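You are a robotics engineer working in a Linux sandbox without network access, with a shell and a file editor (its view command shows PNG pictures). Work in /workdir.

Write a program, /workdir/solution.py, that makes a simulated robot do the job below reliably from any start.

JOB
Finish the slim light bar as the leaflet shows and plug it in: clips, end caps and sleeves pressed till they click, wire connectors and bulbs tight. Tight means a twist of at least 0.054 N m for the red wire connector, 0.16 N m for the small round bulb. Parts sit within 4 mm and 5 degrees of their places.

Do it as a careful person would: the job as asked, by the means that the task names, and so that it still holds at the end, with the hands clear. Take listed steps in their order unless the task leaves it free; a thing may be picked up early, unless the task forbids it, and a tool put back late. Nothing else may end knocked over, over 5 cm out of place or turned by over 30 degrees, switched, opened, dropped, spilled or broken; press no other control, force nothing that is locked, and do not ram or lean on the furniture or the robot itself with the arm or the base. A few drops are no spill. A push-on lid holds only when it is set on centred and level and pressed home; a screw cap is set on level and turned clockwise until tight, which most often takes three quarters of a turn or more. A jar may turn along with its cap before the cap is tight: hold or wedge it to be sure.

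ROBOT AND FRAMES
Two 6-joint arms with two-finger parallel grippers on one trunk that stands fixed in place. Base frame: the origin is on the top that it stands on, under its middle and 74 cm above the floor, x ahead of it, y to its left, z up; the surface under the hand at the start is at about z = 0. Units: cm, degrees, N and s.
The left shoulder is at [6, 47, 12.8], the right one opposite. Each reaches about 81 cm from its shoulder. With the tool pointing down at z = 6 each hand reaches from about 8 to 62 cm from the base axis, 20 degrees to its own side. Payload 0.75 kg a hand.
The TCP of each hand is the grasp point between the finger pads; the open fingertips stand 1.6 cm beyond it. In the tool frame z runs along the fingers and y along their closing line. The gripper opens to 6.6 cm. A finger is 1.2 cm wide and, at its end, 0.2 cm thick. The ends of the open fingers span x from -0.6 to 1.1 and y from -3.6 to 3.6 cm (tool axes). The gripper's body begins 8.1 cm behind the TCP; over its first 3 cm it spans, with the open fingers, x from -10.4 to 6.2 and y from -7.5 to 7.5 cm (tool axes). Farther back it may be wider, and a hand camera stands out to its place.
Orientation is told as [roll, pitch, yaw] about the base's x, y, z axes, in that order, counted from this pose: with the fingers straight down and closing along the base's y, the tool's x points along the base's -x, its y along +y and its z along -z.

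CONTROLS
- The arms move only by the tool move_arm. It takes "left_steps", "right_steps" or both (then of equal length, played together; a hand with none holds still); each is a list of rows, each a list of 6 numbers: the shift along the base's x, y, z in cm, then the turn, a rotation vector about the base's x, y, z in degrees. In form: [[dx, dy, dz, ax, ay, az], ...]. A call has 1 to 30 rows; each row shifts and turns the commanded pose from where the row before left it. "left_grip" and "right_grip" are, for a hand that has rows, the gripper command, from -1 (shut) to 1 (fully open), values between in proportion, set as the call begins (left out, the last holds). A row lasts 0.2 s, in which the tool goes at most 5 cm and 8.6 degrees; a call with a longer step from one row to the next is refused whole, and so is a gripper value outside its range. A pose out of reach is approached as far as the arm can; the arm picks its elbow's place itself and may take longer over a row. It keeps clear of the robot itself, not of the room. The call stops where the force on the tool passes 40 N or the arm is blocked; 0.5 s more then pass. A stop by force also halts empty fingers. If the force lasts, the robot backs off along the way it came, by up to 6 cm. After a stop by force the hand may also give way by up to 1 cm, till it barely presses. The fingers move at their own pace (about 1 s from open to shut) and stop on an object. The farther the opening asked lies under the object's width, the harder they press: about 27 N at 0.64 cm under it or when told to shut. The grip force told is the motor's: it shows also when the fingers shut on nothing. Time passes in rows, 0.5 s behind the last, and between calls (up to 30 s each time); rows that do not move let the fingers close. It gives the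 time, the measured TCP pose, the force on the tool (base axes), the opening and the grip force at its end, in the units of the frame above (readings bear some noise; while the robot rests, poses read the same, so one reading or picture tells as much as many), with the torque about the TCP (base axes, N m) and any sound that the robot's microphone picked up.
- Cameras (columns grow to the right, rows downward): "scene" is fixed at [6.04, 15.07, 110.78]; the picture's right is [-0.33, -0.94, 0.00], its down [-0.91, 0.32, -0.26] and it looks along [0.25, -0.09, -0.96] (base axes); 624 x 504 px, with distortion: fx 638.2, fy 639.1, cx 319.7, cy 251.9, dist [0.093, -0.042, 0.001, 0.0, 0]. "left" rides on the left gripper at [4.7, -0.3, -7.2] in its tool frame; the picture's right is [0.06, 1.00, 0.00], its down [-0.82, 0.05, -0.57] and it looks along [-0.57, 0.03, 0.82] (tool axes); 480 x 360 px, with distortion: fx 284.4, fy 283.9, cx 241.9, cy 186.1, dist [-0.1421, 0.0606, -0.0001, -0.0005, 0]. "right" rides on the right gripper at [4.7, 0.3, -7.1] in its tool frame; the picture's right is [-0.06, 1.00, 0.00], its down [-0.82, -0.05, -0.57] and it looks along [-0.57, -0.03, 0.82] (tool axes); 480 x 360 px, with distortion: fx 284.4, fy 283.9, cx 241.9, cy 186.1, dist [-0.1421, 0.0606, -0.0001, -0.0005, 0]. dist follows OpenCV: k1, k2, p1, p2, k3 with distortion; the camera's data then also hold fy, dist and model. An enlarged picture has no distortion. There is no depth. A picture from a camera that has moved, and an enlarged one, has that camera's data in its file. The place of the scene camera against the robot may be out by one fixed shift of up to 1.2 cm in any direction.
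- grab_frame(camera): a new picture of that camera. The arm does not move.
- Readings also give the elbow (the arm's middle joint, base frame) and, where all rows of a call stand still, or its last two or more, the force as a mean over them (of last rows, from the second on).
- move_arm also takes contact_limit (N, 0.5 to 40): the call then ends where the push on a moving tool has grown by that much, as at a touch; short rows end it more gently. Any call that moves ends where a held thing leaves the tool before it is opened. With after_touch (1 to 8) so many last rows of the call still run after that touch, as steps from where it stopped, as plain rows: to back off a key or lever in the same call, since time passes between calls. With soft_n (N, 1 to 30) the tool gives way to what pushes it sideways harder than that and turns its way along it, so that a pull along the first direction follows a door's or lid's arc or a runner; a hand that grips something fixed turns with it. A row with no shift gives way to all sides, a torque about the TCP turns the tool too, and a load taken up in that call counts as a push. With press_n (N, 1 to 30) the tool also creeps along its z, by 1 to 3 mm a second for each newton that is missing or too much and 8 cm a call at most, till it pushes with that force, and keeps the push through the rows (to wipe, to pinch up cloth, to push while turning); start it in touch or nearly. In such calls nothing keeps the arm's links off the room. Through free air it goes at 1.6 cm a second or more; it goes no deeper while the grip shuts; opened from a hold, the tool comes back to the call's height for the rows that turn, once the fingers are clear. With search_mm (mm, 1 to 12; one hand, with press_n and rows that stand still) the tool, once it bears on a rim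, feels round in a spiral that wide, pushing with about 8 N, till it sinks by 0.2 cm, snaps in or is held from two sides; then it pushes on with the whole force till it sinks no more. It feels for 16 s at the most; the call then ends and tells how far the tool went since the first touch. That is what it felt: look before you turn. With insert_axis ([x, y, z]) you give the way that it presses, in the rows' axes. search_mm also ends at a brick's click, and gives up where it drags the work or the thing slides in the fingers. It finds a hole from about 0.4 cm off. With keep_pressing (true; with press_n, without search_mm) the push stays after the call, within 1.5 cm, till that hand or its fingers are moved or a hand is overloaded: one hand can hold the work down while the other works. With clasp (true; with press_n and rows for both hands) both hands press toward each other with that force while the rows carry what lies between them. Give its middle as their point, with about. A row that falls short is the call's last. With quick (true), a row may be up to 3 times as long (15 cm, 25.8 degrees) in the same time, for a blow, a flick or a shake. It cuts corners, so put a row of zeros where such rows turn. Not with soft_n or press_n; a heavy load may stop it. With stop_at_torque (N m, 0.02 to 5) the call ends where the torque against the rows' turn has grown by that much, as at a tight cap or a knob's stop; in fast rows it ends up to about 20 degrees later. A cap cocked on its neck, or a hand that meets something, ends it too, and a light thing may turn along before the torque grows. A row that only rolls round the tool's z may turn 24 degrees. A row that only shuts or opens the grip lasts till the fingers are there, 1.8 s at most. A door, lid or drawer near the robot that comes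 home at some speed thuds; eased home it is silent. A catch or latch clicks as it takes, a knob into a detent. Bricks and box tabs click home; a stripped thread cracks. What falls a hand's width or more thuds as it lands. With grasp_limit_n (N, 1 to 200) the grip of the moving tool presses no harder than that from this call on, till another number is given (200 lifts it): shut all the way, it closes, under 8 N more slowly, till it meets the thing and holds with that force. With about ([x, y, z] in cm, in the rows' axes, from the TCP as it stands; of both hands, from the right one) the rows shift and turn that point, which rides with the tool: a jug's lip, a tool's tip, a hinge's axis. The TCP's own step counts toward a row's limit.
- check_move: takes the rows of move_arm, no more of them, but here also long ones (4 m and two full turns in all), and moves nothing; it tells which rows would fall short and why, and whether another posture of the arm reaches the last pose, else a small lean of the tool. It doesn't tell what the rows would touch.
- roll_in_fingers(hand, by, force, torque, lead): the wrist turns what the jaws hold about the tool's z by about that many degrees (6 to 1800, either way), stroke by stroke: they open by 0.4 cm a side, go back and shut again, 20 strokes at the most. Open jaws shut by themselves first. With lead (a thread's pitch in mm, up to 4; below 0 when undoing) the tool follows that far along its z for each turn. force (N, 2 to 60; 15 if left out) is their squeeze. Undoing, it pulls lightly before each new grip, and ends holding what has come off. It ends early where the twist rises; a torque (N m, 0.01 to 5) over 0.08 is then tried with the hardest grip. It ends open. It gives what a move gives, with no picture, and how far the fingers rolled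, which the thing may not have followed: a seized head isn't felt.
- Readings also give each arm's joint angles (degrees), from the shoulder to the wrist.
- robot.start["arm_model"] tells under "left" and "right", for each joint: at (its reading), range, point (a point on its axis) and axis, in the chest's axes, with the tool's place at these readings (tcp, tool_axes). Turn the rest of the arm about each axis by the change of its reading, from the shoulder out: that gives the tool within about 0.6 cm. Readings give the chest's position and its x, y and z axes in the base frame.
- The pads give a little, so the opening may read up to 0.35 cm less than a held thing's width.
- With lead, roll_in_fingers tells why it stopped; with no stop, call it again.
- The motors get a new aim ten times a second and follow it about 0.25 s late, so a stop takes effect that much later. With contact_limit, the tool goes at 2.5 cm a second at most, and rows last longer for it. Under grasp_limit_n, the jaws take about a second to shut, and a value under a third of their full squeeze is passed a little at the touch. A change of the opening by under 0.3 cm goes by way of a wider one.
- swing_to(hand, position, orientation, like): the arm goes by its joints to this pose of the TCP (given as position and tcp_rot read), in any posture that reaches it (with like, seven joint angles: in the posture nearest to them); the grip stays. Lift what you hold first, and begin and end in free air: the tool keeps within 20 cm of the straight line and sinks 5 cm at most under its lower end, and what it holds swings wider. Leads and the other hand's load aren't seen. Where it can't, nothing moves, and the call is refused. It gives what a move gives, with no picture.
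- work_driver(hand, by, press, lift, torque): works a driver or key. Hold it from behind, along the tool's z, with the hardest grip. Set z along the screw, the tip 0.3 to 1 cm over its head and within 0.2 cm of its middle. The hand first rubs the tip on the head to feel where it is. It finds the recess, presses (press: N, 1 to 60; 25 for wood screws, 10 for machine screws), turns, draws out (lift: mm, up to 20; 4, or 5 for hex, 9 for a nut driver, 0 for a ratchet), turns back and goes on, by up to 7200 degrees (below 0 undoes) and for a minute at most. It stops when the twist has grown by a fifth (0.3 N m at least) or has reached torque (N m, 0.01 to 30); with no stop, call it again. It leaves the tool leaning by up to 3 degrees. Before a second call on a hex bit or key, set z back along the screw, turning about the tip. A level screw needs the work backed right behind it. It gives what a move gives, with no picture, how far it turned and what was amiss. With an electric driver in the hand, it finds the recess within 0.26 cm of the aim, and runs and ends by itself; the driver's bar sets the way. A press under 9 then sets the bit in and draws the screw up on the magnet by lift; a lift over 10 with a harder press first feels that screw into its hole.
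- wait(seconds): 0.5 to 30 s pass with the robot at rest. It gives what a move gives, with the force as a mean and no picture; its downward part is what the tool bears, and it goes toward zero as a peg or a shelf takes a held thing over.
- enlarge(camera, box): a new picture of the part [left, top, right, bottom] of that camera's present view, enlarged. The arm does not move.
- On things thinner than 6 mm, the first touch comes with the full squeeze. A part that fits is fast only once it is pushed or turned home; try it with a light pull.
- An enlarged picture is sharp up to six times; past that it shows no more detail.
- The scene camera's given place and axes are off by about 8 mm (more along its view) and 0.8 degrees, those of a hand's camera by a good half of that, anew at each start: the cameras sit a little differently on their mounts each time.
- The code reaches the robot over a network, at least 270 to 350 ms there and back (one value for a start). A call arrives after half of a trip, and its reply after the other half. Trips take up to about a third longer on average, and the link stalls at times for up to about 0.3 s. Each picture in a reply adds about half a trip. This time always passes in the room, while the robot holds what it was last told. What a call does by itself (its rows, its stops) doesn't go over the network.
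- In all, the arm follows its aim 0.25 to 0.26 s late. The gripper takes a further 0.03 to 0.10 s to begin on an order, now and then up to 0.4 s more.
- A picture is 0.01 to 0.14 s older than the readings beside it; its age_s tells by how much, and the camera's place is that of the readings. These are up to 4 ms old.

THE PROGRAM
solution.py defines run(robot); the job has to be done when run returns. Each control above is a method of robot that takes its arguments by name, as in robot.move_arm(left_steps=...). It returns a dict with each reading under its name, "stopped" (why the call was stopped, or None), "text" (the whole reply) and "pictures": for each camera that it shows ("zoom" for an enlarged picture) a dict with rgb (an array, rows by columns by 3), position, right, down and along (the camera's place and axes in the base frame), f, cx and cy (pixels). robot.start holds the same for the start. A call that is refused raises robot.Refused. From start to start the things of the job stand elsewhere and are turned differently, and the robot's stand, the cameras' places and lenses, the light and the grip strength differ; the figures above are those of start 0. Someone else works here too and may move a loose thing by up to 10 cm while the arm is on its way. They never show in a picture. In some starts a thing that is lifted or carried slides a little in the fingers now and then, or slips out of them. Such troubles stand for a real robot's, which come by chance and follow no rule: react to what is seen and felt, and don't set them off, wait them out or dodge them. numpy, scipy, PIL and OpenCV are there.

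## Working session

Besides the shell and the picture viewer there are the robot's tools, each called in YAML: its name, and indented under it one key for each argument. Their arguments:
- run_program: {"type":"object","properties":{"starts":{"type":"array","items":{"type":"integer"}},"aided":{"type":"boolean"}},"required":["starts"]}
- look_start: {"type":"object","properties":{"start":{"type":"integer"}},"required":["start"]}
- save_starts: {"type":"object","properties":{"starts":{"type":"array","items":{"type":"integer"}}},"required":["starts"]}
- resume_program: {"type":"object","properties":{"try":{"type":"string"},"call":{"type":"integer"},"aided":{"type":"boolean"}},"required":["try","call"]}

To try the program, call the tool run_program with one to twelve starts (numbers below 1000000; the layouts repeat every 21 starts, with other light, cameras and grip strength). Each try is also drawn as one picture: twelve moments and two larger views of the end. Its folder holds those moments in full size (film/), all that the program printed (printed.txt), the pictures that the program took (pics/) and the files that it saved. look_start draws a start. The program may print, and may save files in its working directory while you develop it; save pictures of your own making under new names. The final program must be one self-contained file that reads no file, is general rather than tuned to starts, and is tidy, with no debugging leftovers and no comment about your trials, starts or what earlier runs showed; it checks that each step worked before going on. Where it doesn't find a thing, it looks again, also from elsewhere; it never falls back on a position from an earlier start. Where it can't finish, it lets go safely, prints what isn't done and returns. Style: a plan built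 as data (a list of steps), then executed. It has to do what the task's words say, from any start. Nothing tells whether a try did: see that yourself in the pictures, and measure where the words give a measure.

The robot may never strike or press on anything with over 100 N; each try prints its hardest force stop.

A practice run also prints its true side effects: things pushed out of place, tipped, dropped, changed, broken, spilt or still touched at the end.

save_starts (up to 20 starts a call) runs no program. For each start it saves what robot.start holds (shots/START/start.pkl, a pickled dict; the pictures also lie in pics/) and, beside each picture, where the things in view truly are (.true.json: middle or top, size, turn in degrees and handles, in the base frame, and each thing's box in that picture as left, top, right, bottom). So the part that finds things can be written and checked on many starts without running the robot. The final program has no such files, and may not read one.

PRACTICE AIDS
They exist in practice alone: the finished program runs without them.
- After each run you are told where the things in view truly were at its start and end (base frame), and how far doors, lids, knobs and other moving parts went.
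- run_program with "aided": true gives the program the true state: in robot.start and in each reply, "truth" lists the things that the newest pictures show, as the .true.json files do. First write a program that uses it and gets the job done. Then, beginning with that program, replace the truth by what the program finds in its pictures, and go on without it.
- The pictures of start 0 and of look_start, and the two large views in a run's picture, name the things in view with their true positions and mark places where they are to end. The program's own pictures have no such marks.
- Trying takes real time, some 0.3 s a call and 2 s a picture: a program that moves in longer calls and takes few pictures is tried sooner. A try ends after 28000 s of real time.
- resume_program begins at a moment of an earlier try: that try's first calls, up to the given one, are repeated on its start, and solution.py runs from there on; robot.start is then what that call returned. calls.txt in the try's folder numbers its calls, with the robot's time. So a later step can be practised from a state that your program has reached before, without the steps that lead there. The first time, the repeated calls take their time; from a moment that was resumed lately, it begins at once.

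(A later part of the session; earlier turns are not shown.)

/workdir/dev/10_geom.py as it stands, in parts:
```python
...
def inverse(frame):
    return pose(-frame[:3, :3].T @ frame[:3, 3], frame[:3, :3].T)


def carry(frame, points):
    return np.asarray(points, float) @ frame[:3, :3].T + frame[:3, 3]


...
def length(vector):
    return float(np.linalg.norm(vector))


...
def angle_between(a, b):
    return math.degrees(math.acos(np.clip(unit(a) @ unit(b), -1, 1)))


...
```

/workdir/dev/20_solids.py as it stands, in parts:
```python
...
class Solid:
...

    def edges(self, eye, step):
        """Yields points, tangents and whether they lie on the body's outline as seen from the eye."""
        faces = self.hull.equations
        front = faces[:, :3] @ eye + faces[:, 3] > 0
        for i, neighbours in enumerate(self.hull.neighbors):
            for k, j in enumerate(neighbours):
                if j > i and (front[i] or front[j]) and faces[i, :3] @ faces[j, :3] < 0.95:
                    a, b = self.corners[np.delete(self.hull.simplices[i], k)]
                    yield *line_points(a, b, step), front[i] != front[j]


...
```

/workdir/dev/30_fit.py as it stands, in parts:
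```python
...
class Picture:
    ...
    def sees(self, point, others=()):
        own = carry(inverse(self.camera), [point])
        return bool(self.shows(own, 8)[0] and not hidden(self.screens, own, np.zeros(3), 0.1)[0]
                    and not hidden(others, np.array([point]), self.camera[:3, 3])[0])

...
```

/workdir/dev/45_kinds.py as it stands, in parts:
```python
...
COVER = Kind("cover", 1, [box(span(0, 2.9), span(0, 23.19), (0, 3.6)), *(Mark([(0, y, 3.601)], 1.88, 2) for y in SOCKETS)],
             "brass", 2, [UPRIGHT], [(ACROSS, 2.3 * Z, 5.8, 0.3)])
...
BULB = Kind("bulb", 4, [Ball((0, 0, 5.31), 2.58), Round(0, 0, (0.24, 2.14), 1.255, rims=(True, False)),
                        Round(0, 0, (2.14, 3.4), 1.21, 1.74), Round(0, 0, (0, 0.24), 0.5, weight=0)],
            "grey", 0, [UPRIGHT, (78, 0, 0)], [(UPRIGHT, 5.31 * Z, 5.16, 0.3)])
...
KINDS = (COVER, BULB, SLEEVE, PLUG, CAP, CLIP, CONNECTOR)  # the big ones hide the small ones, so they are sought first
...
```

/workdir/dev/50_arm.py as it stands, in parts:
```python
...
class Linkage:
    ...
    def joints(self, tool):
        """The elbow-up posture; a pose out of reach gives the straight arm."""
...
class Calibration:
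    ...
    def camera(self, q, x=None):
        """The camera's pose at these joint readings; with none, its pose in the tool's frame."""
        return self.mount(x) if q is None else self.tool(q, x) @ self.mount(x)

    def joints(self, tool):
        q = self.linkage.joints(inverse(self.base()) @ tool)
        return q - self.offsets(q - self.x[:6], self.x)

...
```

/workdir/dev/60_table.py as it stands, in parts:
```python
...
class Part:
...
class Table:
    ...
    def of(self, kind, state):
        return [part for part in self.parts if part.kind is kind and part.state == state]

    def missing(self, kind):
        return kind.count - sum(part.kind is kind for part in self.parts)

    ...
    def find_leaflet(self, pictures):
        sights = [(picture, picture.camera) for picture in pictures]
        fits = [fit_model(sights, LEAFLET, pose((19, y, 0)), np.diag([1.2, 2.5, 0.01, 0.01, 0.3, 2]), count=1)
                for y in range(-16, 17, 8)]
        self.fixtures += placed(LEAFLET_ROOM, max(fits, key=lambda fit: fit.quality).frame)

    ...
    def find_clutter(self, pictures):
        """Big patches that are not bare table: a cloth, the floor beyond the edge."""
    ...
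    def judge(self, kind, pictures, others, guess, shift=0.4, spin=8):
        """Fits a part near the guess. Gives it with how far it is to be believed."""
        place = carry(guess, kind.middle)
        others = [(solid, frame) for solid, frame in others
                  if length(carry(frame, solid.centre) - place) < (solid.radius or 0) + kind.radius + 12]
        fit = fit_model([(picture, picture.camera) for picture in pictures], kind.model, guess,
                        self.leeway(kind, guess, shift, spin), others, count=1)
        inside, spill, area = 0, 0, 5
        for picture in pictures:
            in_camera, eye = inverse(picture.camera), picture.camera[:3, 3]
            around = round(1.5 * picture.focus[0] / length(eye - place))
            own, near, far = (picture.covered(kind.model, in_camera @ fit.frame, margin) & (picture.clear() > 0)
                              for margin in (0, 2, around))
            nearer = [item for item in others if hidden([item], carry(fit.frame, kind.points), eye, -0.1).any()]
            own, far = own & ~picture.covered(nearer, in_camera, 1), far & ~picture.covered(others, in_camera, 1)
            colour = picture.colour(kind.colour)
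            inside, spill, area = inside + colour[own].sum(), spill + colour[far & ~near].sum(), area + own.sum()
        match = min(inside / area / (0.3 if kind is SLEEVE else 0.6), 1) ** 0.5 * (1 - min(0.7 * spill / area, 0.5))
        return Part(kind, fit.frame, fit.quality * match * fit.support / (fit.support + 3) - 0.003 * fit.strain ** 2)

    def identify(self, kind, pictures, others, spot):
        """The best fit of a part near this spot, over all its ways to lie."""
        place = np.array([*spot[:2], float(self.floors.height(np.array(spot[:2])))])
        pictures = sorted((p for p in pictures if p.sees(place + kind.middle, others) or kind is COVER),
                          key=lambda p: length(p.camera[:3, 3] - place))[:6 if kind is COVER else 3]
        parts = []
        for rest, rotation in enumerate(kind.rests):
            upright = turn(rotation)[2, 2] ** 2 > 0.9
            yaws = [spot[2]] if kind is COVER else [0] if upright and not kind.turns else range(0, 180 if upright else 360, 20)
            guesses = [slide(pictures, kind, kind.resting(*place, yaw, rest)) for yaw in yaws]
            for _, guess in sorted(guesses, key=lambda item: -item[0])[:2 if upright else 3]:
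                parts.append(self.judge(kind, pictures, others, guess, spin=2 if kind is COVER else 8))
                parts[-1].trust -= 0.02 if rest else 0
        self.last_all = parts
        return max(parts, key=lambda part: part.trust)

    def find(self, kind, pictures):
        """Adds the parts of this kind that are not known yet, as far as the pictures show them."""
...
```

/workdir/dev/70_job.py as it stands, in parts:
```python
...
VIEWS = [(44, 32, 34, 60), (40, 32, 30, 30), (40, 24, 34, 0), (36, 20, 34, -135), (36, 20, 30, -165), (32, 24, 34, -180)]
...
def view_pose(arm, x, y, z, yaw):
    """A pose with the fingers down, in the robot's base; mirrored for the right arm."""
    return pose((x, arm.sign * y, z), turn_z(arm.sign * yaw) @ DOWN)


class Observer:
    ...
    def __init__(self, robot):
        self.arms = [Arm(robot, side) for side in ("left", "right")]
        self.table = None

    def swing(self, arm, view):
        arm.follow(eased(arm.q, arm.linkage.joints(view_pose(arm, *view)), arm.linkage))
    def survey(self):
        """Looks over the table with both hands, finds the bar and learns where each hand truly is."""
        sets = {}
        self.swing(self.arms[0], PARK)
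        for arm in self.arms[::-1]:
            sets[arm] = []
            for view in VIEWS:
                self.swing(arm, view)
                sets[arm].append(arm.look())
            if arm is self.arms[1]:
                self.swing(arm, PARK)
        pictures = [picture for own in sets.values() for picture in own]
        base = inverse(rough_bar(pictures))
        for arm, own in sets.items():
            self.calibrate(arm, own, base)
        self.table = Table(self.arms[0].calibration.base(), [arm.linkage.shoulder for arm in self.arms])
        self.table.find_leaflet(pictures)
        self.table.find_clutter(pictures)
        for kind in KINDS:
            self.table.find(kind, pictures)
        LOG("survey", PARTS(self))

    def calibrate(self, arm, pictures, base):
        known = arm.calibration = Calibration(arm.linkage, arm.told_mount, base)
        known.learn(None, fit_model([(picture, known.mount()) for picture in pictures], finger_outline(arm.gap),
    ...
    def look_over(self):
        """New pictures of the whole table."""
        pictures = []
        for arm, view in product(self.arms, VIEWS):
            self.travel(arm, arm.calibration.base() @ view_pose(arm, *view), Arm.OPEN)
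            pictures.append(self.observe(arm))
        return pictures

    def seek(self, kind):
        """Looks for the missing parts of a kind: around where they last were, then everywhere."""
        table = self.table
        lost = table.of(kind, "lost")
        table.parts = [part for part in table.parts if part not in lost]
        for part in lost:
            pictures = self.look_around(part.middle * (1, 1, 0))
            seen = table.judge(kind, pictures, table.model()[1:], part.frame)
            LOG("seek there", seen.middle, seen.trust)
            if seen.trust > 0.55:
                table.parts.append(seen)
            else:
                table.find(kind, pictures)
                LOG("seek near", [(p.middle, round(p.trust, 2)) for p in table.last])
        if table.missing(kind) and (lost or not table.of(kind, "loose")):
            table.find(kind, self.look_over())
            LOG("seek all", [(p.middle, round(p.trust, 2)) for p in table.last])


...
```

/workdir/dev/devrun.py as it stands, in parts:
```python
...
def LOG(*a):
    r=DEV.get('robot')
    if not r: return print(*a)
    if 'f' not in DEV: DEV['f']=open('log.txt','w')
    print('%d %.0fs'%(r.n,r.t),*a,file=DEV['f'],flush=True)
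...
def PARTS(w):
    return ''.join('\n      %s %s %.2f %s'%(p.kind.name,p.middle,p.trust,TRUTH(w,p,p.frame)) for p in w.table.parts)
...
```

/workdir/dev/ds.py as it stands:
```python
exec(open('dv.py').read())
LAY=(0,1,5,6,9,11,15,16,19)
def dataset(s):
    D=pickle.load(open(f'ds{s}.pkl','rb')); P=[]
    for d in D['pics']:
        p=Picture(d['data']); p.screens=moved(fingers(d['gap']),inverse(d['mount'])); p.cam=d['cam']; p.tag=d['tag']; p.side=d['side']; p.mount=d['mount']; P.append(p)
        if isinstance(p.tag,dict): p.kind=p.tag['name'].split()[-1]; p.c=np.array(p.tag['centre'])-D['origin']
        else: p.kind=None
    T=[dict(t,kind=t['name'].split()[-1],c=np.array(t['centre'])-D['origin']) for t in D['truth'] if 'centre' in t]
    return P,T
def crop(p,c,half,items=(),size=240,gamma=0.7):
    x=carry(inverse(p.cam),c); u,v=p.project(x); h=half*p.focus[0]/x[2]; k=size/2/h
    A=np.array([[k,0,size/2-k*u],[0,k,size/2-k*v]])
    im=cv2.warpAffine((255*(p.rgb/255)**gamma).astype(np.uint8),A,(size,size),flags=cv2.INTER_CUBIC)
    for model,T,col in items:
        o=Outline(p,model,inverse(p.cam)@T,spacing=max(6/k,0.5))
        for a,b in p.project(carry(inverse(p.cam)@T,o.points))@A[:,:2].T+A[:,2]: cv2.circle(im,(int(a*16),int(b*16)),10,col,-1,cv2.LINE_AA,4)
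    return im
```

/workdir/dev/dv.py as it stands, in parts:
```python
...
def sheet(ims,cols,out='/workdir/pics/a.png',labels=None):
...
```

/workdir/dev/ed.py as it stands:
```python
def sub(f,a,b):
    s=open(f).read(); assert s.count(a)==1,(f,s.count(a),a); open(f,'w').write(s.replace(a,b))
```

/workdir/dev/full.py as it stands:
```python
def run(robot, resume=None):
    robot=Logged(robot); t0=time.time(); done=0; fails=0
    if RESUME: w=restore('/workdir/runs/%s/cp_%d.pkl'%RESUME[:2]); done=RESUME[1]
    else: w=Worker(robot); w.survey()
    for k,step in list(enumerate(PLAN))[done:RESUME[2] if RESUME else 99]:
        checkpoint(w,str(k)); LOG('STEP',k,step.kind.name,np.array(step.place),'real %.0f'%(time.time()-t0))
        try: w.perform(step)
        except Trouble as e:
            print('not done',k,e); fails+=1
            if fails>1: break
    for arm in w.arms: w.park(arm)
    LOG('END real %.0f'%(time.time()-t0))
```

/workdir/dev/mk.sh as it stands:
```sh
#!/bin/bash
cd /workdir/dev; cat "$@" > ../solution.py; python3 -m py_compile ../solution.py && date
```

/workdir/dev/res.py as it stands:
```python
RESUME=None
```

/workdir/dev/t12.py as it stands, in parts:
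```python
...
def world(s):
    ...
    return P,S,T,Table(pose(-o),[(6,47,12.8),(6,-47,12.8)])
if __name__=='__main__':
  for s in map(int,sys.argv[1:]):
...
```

View /workdir/pics/a.png

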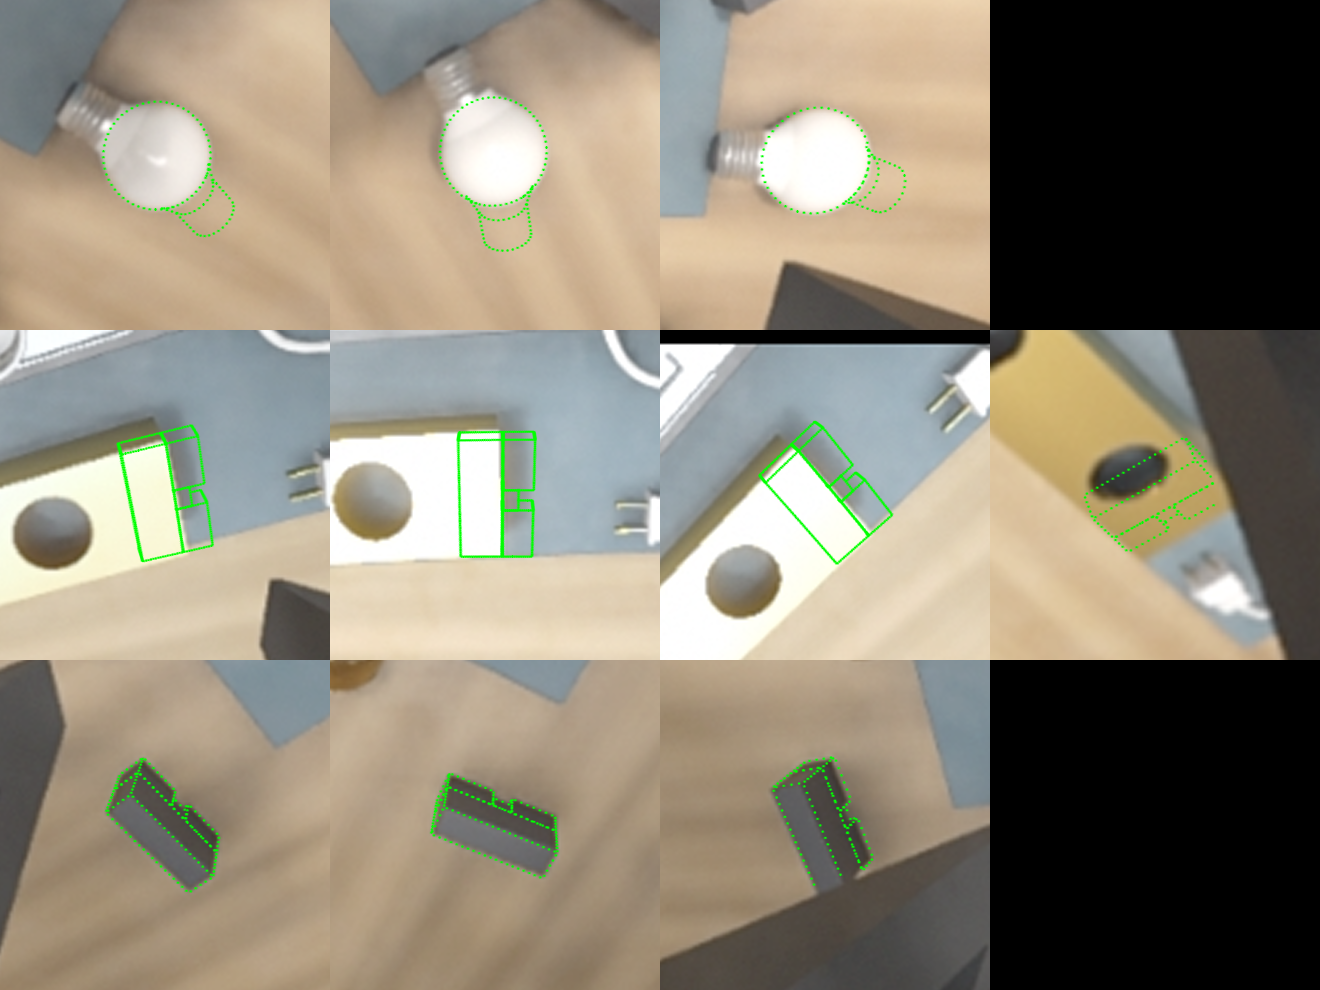

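```bash
cd /workdir/dev; python3 - <<'E'
from ed import sub
sub('20_solids.py','''    def edges(self, eye, step):
        """Yields points''','''    def holds(self, points, depth):
        return np.all(points @ self.planes[:, :3].T + self.planes[:, 3] < -depth, 1)

    def edges(self, eye, step):
        """Yields points''')
sub('60_table.py','''        return Part(kind, fit.frame, fit.quality * match * fit.support / (fit.support + 3) - 0.003 * fit.strain ** 2)
''','''        overlap = sum(solid.holds(carry(inverse(frame) @ fit.frame, kind.points), 0.1).mean()
                      for solid, frame in others if solid.weight and isinstance(solid, Solid))
        return Part(kind, fit.frame, fit.quality * match * fit.support / (fit.support + 3) - 0.003 * fit.strain ** 2 - overlap)
''')
sub('60_table.py','''            for _, guess in sorted(guesses, key=lambda item: -item[0])[:2 if upright else 3]:
                parts.append(self.judge(kind, pictures, others, guess, spin=2 if kind is COVER else 8))
                parts[-1].trust -= 0.02 if rest else 0
''','''            for rank, (_, guess) in enumerate(sorted(guesses, key=lambda item: -item[0])):
                if rank < (2 if upright else 3) or 0.3 < max(part.trust for part in parts) < 0.55:
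                    parts.append(self.judge(kind, pictures, others, guess, spin=2 if kind is COVER else 8))
                    parts[-1].trust -= 0.02 if rest else 0
''')
sub('70_job.py','''        """Looks for the missing parts of a kind: around where they last were, then everywhere."""
        table = self.table
        lost = table.of(kind, "lost")
''','''        """Looks for the missing or doubtful parts of a kind: around where they last were, then everywhere."""
        table = self.table
        lost = table.of(kind, "lost") + [part for part in table.of(kind, "loose") if part.trust < 0.48]
''')
E
(python3 t12.py 16 19 0 1 > o1.txt 2>&1 &  python3 t12.py 5 6 9 11 15 > o2.txt 2>&1; wait); cat o1.txt o2.txt
```

```text
16: leaf 3.6s | over 0.92 [1s] | bulb 0.66 0.59 0.53 0.45 0.24(X -9,-34) 0.20(X 3,37) 0.19(X 15,-45) 0.08(X -14,58) [17s] | eeve 0.77(d0.3 T0/0) 0.75(d0.3 T0/0) 0.75(d0.5 T13/15) 0.72 [1s] | plug 0.62 0.24(X 3,37) [2s] |  cap 0.58 0.50(d0.3 T0/0) 0.40(X -11,-23) 0.21(X -7,-32) 0.14(X -8,24) [18s] | clip 0.72 0.70 [4s] | ctor 0.83 0.74 [1s]
      
19: leaf 3.4s | over 0.90 [1s] | bulb 0.68 0.68 0.65 0.46 0.21(X 12,-40) 0.21(X -9,-34) 0.16(X -40,-5) 0.11(X -7,42) [9s] | eeve 0.78(d0.4 T0/0) 0.75(d0.4 T0/0) 0.70 0.63(d0.3 T0/0) [1s] | plug 0.61 0.22(X -8,44) 0.15(X -10,40) [3s] |  cap 0.61 0.54(d0.4 T13/15) 0.33(X -10,-24) 0.23(X -8,-36) [20s] | clip 0.75 0.70 [4s] | ctor 0.81 0.80 [2s]
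      
0: leaf 3.5s | over 0.88 [1s] | bulb 0.74 0.66 0.65 0.51 0.13(X -38,41) 0.10(X -10,-34) 0.10(X -5,59) 0.08(X -12,58) [9s] | eeve 0.83 0.80 0.79 0.78 [1s] | plug 0.65 [2s] |  cap 0.66 0.58 [4s] | clip 0.80 0.72 [4s] | ctor 0.86 0.82 [2s]
      
1: leaf 3.1s | over 0.93 [1s] | bulb 0.76 0.73 0.63 0.41(X 10,5) 0.34(X -13,-32) 0.30(X 11,-42) 0.20(X 6,40) 0.11(X -11,58) [11s] | eeve 0.78(d0.3 T0/0) 0.69 0.66 0.59 [1s] | plug 0.55 0.34(X 8,40) 0.26(X 10,-44) [13s] |  cap 0.71 0.62(d0.3 T90/90) [4s] | clip 0.71 0.65 [3s] | ctor 0.78 0.00(d1.4 T0/0) [1s]
      
5: leaf 3.5s | over 0.84 [1s] | bulb 0.71 0.53 0.48 0.43 0.24(X 16,-36) 0.23(X -9,-34) 0.22(X 0,34) 0.12(X 13,59) [13s] | eeve 0.79(d0.3 T0/0) 0.76(d0.3 T0/0) 0.66 0.65(d0.3 T0/0) [1s] | plug 0.60 [1s] |  cap 0.65(d0.3 T2/0) 0.57(d0.4 T7/12) [3s] | clip 0.79 0.70 [4s] | ctor 0.83 0.75 [2s]
      
6: leaf 4.6s | over 0.91 [1s] | bulb 0.72 0.60 0.46 0.41 0.33(X -5,39) 0.20(X 13,-38) 0.20(X -9,-34) 0.15(X 16,59) [16s] | eeve 0.70 0.69(d0.3 T0/0) 0.68 0.62(d0.3 T0/0) [1s] | plug 0.57 [1s] |  cap 0.80(d0.3 T91/90) 0.53 0.31(X -10,-24) 0.14(X 19,61) 0.11(X 15,61) [21s] | clip 0.85 0.78 [4s] | ctor 0.85 0.73 [2s]
      
9: leaf 2.3s | over 0.89 [1s] | bulb 0.78 0.76 0.75 0.47 0.35(X 9,-41) 0.33(X 8,38) 0.19(X -9,-34) 0.11(X 2,58) [13s] | eeve 0.72(d0.4 T0/0) 0.70 0.70(d0.4 T0/0) 0.59 [1s] | plug 0.55 [1s] |  cap 0.80 0.54(d0.3 T104/105) 0.28(X -10,-24) 0.20(X -7,-32) [15s] | clip 0.81 0.75 [4s] | ctor 0.84 0.79 [1s]
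      
11: leaf 2.8s | over 0.91 [1s] | bulb 0.79 0.60(X 4,49) 0.57 0.55 [3s] | eeve 0.81 0.79 0.78 0.76 [1s] | plug 0.62 [1s] |  cap 0.76 0.70 [3s] | clip 0.82 0.66(d0.4 T5/25) [4s] | ctor 0.84 0.82 [2s]
      
15: leaf 2.5s | over 0.93 [1s] | bulb 0.71 0.69 0.61 0.54 0.21(X -10,-31) 0.17(X 34,59) 0.12(X -4,57) 0.10(X 13,59) [6s] | eeve 0.79 0.78 0.78 0.59(d0.6 T6/18) [1s] | plug 0.57 0.30(X 10,-39) 0.24(X 12,45) [11s] |  cap 0.64 0.57 [2s] | clip 0.70 0.57 [3s] | ctor 0.77 0.66 [1s]
      
```

```bash
cd /workdir/dev; python3 - <<'E'
from ed import sub
sub('60_table.py','''if solid.weight and isinstance(solid, Solid))''','''if solid in COVER.solids[:1])''')
E
(python3 t12.py 16 1  > o1.txt 2>&1 &  python3 t12.py 11 5 > o2.txt 2>&1; wait); cat o1.txt o2.txt; cat > t38.py <<'E'
exec(open('t12.py').read().split("if __name__")[0])
ims=[]
for s in (11,5,0,16):
  P,S,T,W=world(s); W.find_leaflet(S); W.find_clutter(S)
  for k in KINDS[:2]:
    W.find(k,S)
    for p in W.last:
        if (k is BULB and .4<p.trust<.61):
            pics=sorted((q for q in S if q.sees(p.middle)),key=lambda q:length(q.camera[:3,3]-p.middle))[:4]
            print(s,k.name,p.middle,p.trust,angle_between(p.frame[:3,2],Z),len(pics))
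            ims+=[crop(q,p.middle,8,[(k.model,p.frame,(0,255,0))],size=250) for q in pics]+[np.zeros((250,250,3),np.uint8)]*(4-len(pics))
sheet(ims,4)
E
python3 t38.py
```

```text
16: leaf 2.7s | over 0.92 [1s] | bulb 0.74 0.66 0.66 0.59 [5s] | eeve 0.77(d0.3 T0/0) 0.75(d0.3 T0/0) 0.75(d0.5 T13/15) 0.72 [1s] | plug 0.62 0.24(X 3,37) [2s] |  cap 0.58 0.50(d0.3 T0/0) 0.40(X -11,-23) 0.34(X -2,-29) 0.14(X -8,24) [19s] | clip 0.72 0.70 [4s] | ctor 0.83 0.74 [2s]
      
1: leaf 3.1s | over 0.93 [1s] | bulb 0.76 0.73 0.63 0.59 [3s] | eeve 0.78(d0.3 T0/0) 0.69 0.66 0.59 [1s] | plug 0.55 0.34(X 8,40) 0.26(X 10,-44) [14s] |  cap 0.71 0.62(d0.3 T90/90) [5s] | clip 0.71 0.65 [4s] | ctor 0.85 0.78 [2s]
      
11: leaf 3.0s | over 0.91 [1s] | bulb 0.79 0.78 0.76 0.60(X 4,49) [3s] | eeve 0.81 0.79 0.78 0.76 [1s] | plug 0.62 [1s] |  cap 0.76 0.70 [3s] | clip 0.82 0.66(d0.4 T5/25) [4s] | ctor 0.84 0.82 [2s]
      
5: leaf 3.3s | over 0.84 [1s] | bulb 0.71 0.69 0.64 0.53 0.24(X 16,-36) 0.23(X -9,-34) 0.22(X 0,34) 0.12(X 13,59) [8s] | eeve 0.79(d0.3 T0/0) 0.76(d0.3 T0/0) 0.66 0.65(d0.3 T0/0) [1s] | plug 0.60 [1s] |  cap 0.65(d0.3 T2/0) 0.57(d0.4 T7/12) [3s] | clip 0.79 0.70 [3s] | ctor 0.83 0.75 [2s]
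      
11 bulb [ 4.42 49.15  2.37] 0.5959106900620489 78.35389370600298 1
5 bulb [31.87 24.76  4.56] 0.5266738984285354 0.038056318399798665 2
0 bulb [13.41  6.72  5.47] 0.5125304167019517 0.11406231586673987 4
16 bulb [11.77 40.08  2.36] 0.5879222767252472 82.57538491709083 3
```

View /workdir/pics/a.png

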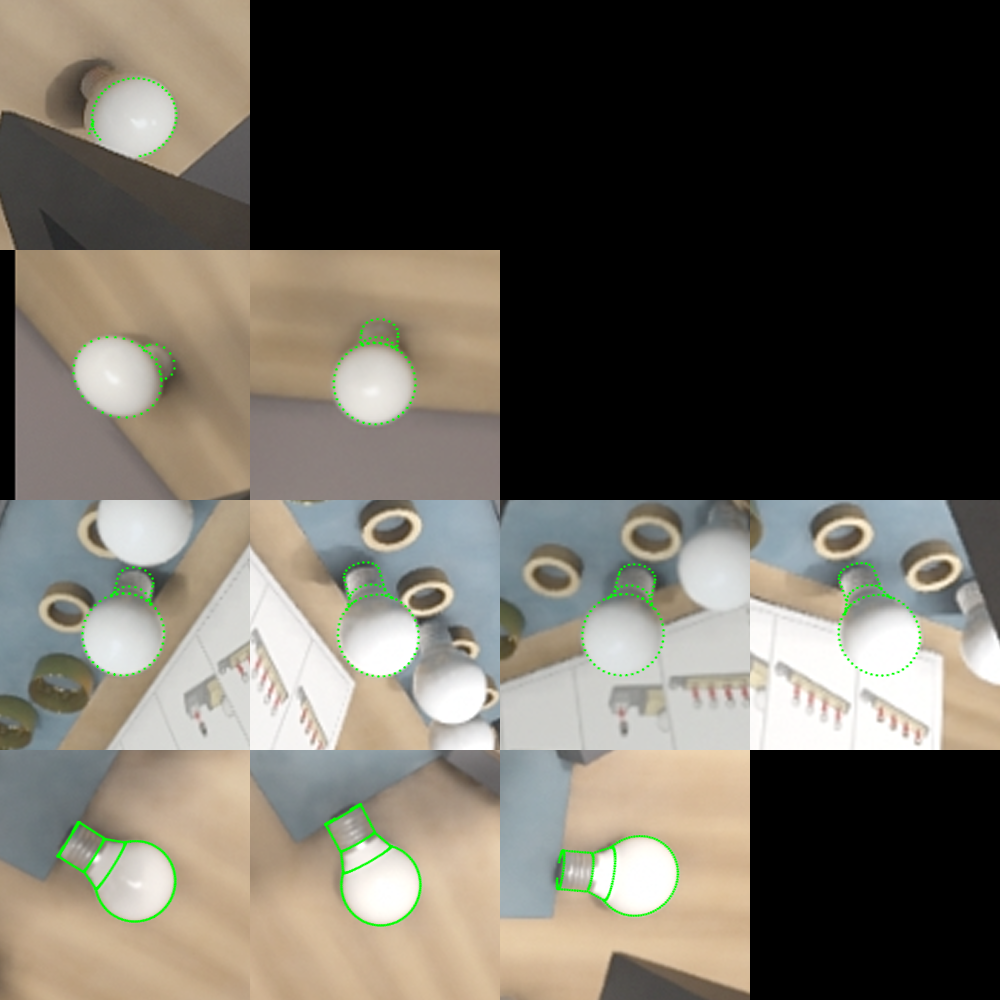

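```bash
cd /workdir/dev; python3 - <<'E'
from ed import sub
sub('60_table.py','''        overlap = sum(solid.holds(carry(inverse(frame) @ fit.frame, kind.points), 0.1).mean()
                      for solid, frame in others if solid in COVER.solids[:1])
        return Part(kind, fit.frame, fit.quality * match * fit.support / (fit.support + 3) - 0.003 * fit.strain ** 2 - overlap)
''','''        within_cover = sum(solid.holds(carry(inverse(frame) @ fit.frame, kind.points), 0.1).mean()
                           for solid, frame in others if solid is COVER.solids[0])
        trust = fit.quality * match * fit.support / (fit.support + 3) - 0.003 * fit.strain ** 2 - 3 * within_cover
        return Part(kind, fit.frame, trust)
''')
sub('60_table.py','''        return max(parts, key=lambda part: part.trust)
''','''        best = max(parts, key=lambda part: part.trust)
        best.trust = best.trust if len(pictures) > 1 else min(best.trust, 0.45)  # one picture may mislead
        return best
''')
sub('70_job.py','''        LOG("survey", PARTS(self))
''','''        LOG("survey", PARTS(self))
        for kind in KINDS:
            self.seek(kind)
''')
sub('70_job.py','''        """New pictures of the whole table."""
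        pictures = []
        for arm, view in product(self.arms, VIEWS):
''','''        """New pictures of the whole table, each time from other places."""
        pictures = []
        for arm, view in product(self.arms, VIEWS):
            view = view + self.random.uniform((-4, -12, -3, -10), (4, 6, 0, 10))
''')
sub('70_job.py','''        self.table = None
''','''        self.table = None
        self.random = np.random.default_rng(0)
''')
sub('70_job.py','''        if table.missing(kind) and (lost or not table.of(kind, "loose")):''','''        if table.missing(kind):''')
E
cat > t33.py <<'E'
exec(open('t19.py').read().split("if __name__")[0])
w,o=world(0); a=w.arms[0]
for v in VIEWS:
    Q=np.array([a.linkage.joints(view_pose(a,*np.add(v,d))) for d in product((-4,4),(-12,6),(-3,0),(-10,10))]); print(v,Q.min(0),Q.max(0))
E
python3 t33.py; sed -n 1,12p 50_arm.py | grep -E "LOWER|UPPER"
```

```text
(44, 32, 34, 60) [ -38.46    0.66   11.31    0.    105.98 -108.46] [-12.11  41.29  73.35   0.   129.51 -62.11]
(40, 32, 30, 30) [-41.99  -8.39  31.58   0.    96.96 -81.99] [-13.34  30.08  91.43   0.   118.33 -33.34]
(40, 24, 34, 0) [-49.4   -0.73  11.31   0.   105.7  -59.4 ] [-24.11  42.23  75.03   0.   131.77 -14.11]
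(36, 20, 34, -135) [-56.31  -2.84  11.31   0.   105.33  68.69] [-31.71  42.27  77.51   0.   131.29 113.29]
(36, 20, 30, -165) [-56.31  -4.4   11.31   0.    97.31  98.69] [-31.71  45.25  87.08   0.   125.7  143.29]
(32, 24, 34, -180) [-57.84 -13.55  11.31   0.   104.71 112.16] [-29.55  36.92  88.84   0.   131.77 160.45]
    LOWER = np.array([-170, -95, 17, -165, 8, -168])
    UPPER = np.array([170, 67, 170, 165, 123, 168])
```

```bash
cd /workdir/dev; python3 - <<'E'
from ed import sub
sub('70_job.py','uniform((-4, -12, -3, -10), (4, 6, 0, 10))','uniform((-10, -4, -6, -10), (0, 12, -2, 4))')
E
sed -i 's/product((-4,4),(-12,6),(-3,0),(-10,10))/product((-10,0),(-4,12),(-6,-2),(-10,4))/' t33.py; python3 t33.py; ./mk.sh [0-9]*.py devrun.py res.py full.py
```

```text
(44, 32, 34, 60) [-34.16 -14.06  46.16   0.    98.88 -98.16] [ -4.53  18.77  95.18   0.   115.07 -54.53]
(40, 32, 30, 30) [-38.37 -22.2   71.21   0.    91.15 -72.37] [ -5.06   6.98 110.01   0.   101.81 -25.06]
(40, 24, 34, 0) [-48.37 -17.32  41.51   0.    99.14 -52.37] [-17.94  21.69  98.18   0.   116.81  -7.94]
(36, 20, 34, -135) [-57.17 -19.91  42.97   0.    99.31  73.83] [-26.57  20.78 100.43   0.   116.25 118.43]
(36, 20, 30, -165) [-57.17 -20.65  57.75   0.    91.53 103.83] [-26.57  16.52 108.74   0.   105.73 148.43]
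(32, 24, 34, -180) [-59.34 -30.21  64.25   0.    98.87 116.66] [-22.94   6.24 108.2    0.   109.51 167.06]
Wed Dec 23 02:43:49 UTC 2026
```

```bash
cd /workdir/dev; python3 - <<'E'
from ed import sub
sub('70_job.py','uniform((-10, -4, -6, -10), (0, 12, -2, 4))','uniform((-10, -4, -6, -4), (0, 12, -2, 12))')
E
./mk.sh [0-9]*.py devrun.py res.py full.py
```

```text
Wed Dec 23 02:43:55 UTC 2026
```

run_program:
  starts: [7,1,4,16]
  aided: true

```text
start 7: the program ran to its end; ended at 2274 s after 1053 calls; force stops 13, the hardest at 49 N; side effects: none; picture: runs/041_start7/film.png
truly, at the start (base frame, cm): brass cover middle [22.2, 4.9, 2.7], turned 80.0 degrees; yellow cord clip middle [19.5, 43.9, 1.0], turned 25.0 degrees; red wire connector middle [15.4, 33.4, 1.2], turned 5.0 degrees; black end cap middle [50.4, 41.6, 2.7], turned 165.0 degrees; yellow cord clip middle [30.3, 36.0, 1.9], turned -90.0 degrees; red wire connector middle [42.0, 31.2, 2.1], turned 176.0 degrees; black end cap middle [19.4, -23.9, 1.8], turned -172.0 degrees; brass sleeve middle [48.6, 2.0, 2.0], turned -123.0 degrees; small round bulb middle [36.9, 39.8, 4.9], turned 159.0 degrees; brass sleeve middle [47.8, -6.3, 2.0], turned 139.0 degrees; small round bulb middle [21.5, 51.5, 4.0], turned -89.0 degrees; brass sleeve middle [46.4, -24.2, 2.0], turned -80.0 degrees; small round bulb middle [56.1, 33.2, 4.0], turned -97.0 degrees; brass sleeve middle [34.9, -30.7, 2.0], turned 103.0 degrees; small round bulb middle [45.8, 10.7, 4.9], turned -90.0 degrees; light bar plug middle [23.6, -22.9, 1.7], turned 180.0 degrees
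truly, at the end (base frame, cm): brass cover middle [35.7, 8.4, 3.9], turned 90.0 degrees; black end cap middle [35.7, 32.7, 4.1], turned 90.0 degrees; black end cap middle [35.8, -15.6, 4.1], turned 90.0 degrees; brass sleeve middle [35.8, 14.3, 6.9], turned 86.0 degrees; small round bulb middle [35.8, 2.8, 9.4], turned 100.0 degrees; brass sleeve middle [35.8, 2.8, 6.9], turned 155.0 degrees; small round bulb middle [35.8, 14.3, 9.4], turned -149.0 degrees; brass sleeve middle [35.8, 25.8, 6.9], turned -125.0 degrees; small round bulb middle [35.8, 25.8, 9.4], turned 129.0 degrees; brass sleeve middle [35.8, -8.7, 6.9], turned 103.0 degrees; small round bulb middle [35.8, -8.7, 9.4], turned -119.0 degrees; light bar plug middle [36.4, -23.2, 6.1], turned -90.0 degrees; yellow t-shirt middle [30.0, -47.8, 3.5], its own corners (two of the hem, then the upper outer ends) [[27.4, -43.6, 0.1], [31.1, -47.6, 0.1], [27.3, -59.1, 0.1], [26.4, -50.8, 0.1]], the middle of its top edge [27.9, -51.0, 5.8], 16% lying open; light bar cord middle [35.5, -20.7, 7.2]; white link lead middle [24.8, -72.5, 0.3]; blue link lead middle [34.8, -70.0, 0.2]

start 1: the program ran to its end; ended at 1582 s after 733 calls; force stops 0; side effects: none; picture: runs/041_start1/film.png
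truly, at the start (base frame, cm): brass cover middle [22.0, 0.2, 2.7], turned -89.0 degrees; yellow cord clip middle [17.0, 28.1, 1.9], turned -55.0 degrees; red wire connector middle [3.5, 34.0, 1.2], turned -35.0 degrees; black end cap middle [39.2, 33.7, 1.8], turned -32.0 degrees; yellow cord clip middle [29.0, 26.7, 1.9], turned 134.0 degrees; red wire connector middle [38.4, 1.1, 2.1], turned 79.0 degrees; black end cap middle [43.2, -50.5, 0.8], turned -92.0 degrees; brass sleeve middle [40.8, -11.9, 2.0], turned -90.0 degrees; small round bulb middle [53.4, 22.1, 4.0], turned -179.0 degrees; brass sleeve middle [40.8, -20.2, 2.0], turned -90.0 degrees; small round bulb middle [38.5, 24.5, 4.9], turned -117.0 degrees; brass sleeve middle [40.8, -28.5, 2.0], turned -90.0 degrees; small round bulb middle [44.6, 4.6, 4.9], turned -70.0 degrees; brass sleeve middle [40.8, -36.8, 2.0], turned -90.0 degrees; small round bulb middle [40.8, -4.3, 4.9], turned -90.0 degrees; light bar plug middle [18.6, -37.9, 1.7], turned 180.0 degrees
truly, at the end (base frame, cm): brass cover middle [30.7, -6.5, 3.9], turned -90.0 degrees; black end cap middle [30.7, 17.7, 4.1], turned -90.0 degrees; black end cap middle [30.7, -30.6, 4.1], turned -90.0 degrees; brass sleeve middle [30.7, -23.7, 6.9], turned -104.0 degrees; small round bulb middle [30.7, -0.7, 9.4], turned 136.0 degrees; brass sleeve middle [30.7, -0.7, 6.9], turned -76.0 degrees; small round bulb middle [30.7, 10.8, 9.4], turned -160.0 degrees; brass sleeve middle [30.7, -12.2, 6.9], turned -75.0 degrees; small round bulb middle [30.7, -12.2, 9.4], turned -85.0 degrees; brass sleeve middle [30.7, 10.8, 6.9], turned 135.0 degrees; small round bulb middle [30.7, -23.7, 9.4], turned -90.0 degrees; light bar plug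 middle [31.0, -38.2, 6.0], turned 90.0 degrees; light bar cord middle [29.0, -38.2, 7.5]; yellow t-shirt middle [25.0, -62.8, 3.5], its own corners (two of the hem, then the upper outer ends) [[22.4, -58.6, 0.1], [26.1, -62.6, 0.1], [22.3, -74.1, 0.1], [21.4, -65.8, 0.1]], the middle of its top edge [22.9, -66.0, 5.8], 16% lying open; slim light bar middle [30.7, -10.9, 4.4], turned -90.0 degrees; light bar kit board middle [31.3, -8.5, 1.2], turned -90.0 degrees

start 4: the program ran to its end; ended at 2435 s after 798 calls; force stops 2, the hardest at 40 N; side effects: none; picture: runs/041_start4/film.png
truly, at the start (base frame, cm): brass cover middle [25.8, -1.5, 2.7], turned -90.0 degrees; yellow cord clip middle [16.2, 32.8, 1.0], turned -11.0 degrees; red wire connector middle [8.6, 14.9, 1.2], turned -116.0 degrees; black end cap middle [36.5, 44.4, 1.8], turned -88.0 degrees; yellow cord clip middle [33.6, 33.8, 1.9], turned -152.0 degrees; black end cap middle [52.0, -42.5, 1.8], turned -86.0 degrees; brass sleeve middle [47.8, -6.8, 2.0], turned -3.0 degrees; small round bulb middle [45.8, 25.6, 4.9], turned -90.0 degrees; brass sleeve middle [45.8, -15.2, 2.0], turned -90.0 degrees; small round bulb middle [60.9, 38.5, 4.0], turned 52.0 degrees; brass sleeve middle [45.8, -23.5, 2.0], turned -90.0 degrees; small round bulb middle [63.8, 23.1, 4.0], turned 41.0 degrees; brass sleeve middle [45.8, -31.8, 2.0], turned -90.0 degrees; small round bulb middle [45.4, 13.7, 4.9], turned 159.0 degrees; light bar plug middle [23.6, -32.9, 1.7], turned 180.0 degrees; slim light bar middle [35.8, -5.9, 4.4], turned -90.0 degrees
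truly, at the end (base frame, cm): brass cover middle [35.9, -1.6, 5.8], turned -89.0 degrees; black end cap middle [35.8, 22.6, 4.1], turned -90.0 degrees; yellow cord clip middle [35.8, -22.7, 3.3], turned -90.0 degrees; black end cap middle [35.8, -25.7, 4.1], turned -90.0 degrees; brass sleeve middle [23.8, 0.4, 2.0], turned 19.0 degrees; small round bulb middle [45.8, 25.6, 4.9], turned -90.0 degrees; brass sleeve middle [23.7, 12.8, 2.0], turned 165.0 degrees; small round bulb middle [60.9, 38.5, 4.0], turned 52.0 degrees; brass sleeve middle [15.0, -5.7, 1.1], turned -46.0 degrees; small round bulb middle [63.8, 23.1, 4.0], turned 41.0 degrees; brass sleeve middle [14.8, 6.3, 1.1], turned -45.0 degrees; small round bulb middle [45.4, 13.7, 4.9], turned 159.0 degrees; light bar plug middle [23.6, -32.9, 1.7], turned 180.0 degrees; yellow t-shirt middle [30.0, -57.8, 3.5], its own corners (two of the hem, then the upper outer ends) [[27.3, -53.6, 0.1], [31.0, -57.6, 0.1], [27.3, -69.1, 0.1], [26.4, -60.8, 0.1]], the middle of its top edge [27.9, -61.0, 5.8], 16% lying open; light bar cord middle [29.2, -34.4, 1.5]
not done 6 the arm did not get where it was sent
not done 7 the sleeve could not be brought to its place

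start 16: the program ran to its end; ended at 1615 s after 727 calls; force stops 0; side effects: none; picture: runs/041_start16/film.png
truly, at the start (base frame, cm): brass cover middle [25.8, -1.5, 2.7], turned -90.0 degrees; yellow cord clip middle [18.7, 25.8, 0.7], turned 71.0 degrees; red wire connector middle [16.5, 7.9, 1.2], turned 60.0 degrees; black end cap middle [38.5, 35.9, 2.4], turned 27.0 degrees; yellow cord clip middle [30.3, 26.0, 1.9], turned -90.0 degrees; red wire connector middle [23.6, 38.9, 1.2], turned -110.0 degrees; black end cap middle [51.2, -48.1, 1.8], turned -86.0 degrees; brass sleeve middle [45.8, -6.9, 2.0], turned -90.0 degrees; small round bulb middle [47.5, 37.9, 2.4], turned -4.0 degrees; brass sleeve middle [45.8, -15.2, 2.0], turned -90.0 degrees; small round bulb middle [59.0, 31.7, 4.0], turned 135.0 degrees; brass sleeve middle [45.8, -23.5, 2.0], turned -90.0 degrees; small round bulb middle [45.8, 9.0, 4.9], turned -90.0 degrees; brass sleeve middle [40.5, -42.7, 1.7], turned -27.0 degrees; small round bulb middle [45.8, 0.7, 4.9], turned -90.0 degrees; light bar plug middle [23.6, -32.9, 1.7], turned 180.0 degrees
truly, at the end (base frame, cm): brass cover middle [35.8, -1.4, 3.9], turned -90.0 degrees; black end cap middle [35.8, 22.6, 4.1], turned 90.0 degrees; black end cap middle [35.8, -25.7, 4.1], turned 90.0 degrees; brass sleeve middle [35.8, -7.3, 6.9], turned -90.0 degrees; small round bulb middle [35.8, 15.7, 9.4], turned 19.0 degrees; small round bulb middle [35.8, 4.2, 9.4], turned 76.0 degrees; brass sleeve middle [35.8, 15.7, 6.9], turned -168.0 degrees; small round bulb middle [35.8, -7.3, 9.4], turned -120.0 degrees; brass sleeve middle [35.8, -18.8, 6.9], turned 78.0 degrees; small round bulb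 middle [35.8, -18.8, 9.4], turned -104.0 degrees; light bar plug middle [36.1, -33.3, 6.0], turned -91.0 degrees; yellow t-shirt middle [30.0, -57.8, 3.5], its own corners (two of the hem, then the upper outer ends) [[27.3, -53.6, 0.1], [31.0, -57.6, 0.1], [27.3, -69.1, 0.1], [26.4, -60.8, 0.1]], the middle of its top edge [27.9, -61.0, 5.8], 16% lying open; light bar cord middle [35.0, -30.7, 6.4]; white link lead middle [24.8, -82.5, 0.3]; blue link lead middle [34.8, -80.0, 0.2]
```

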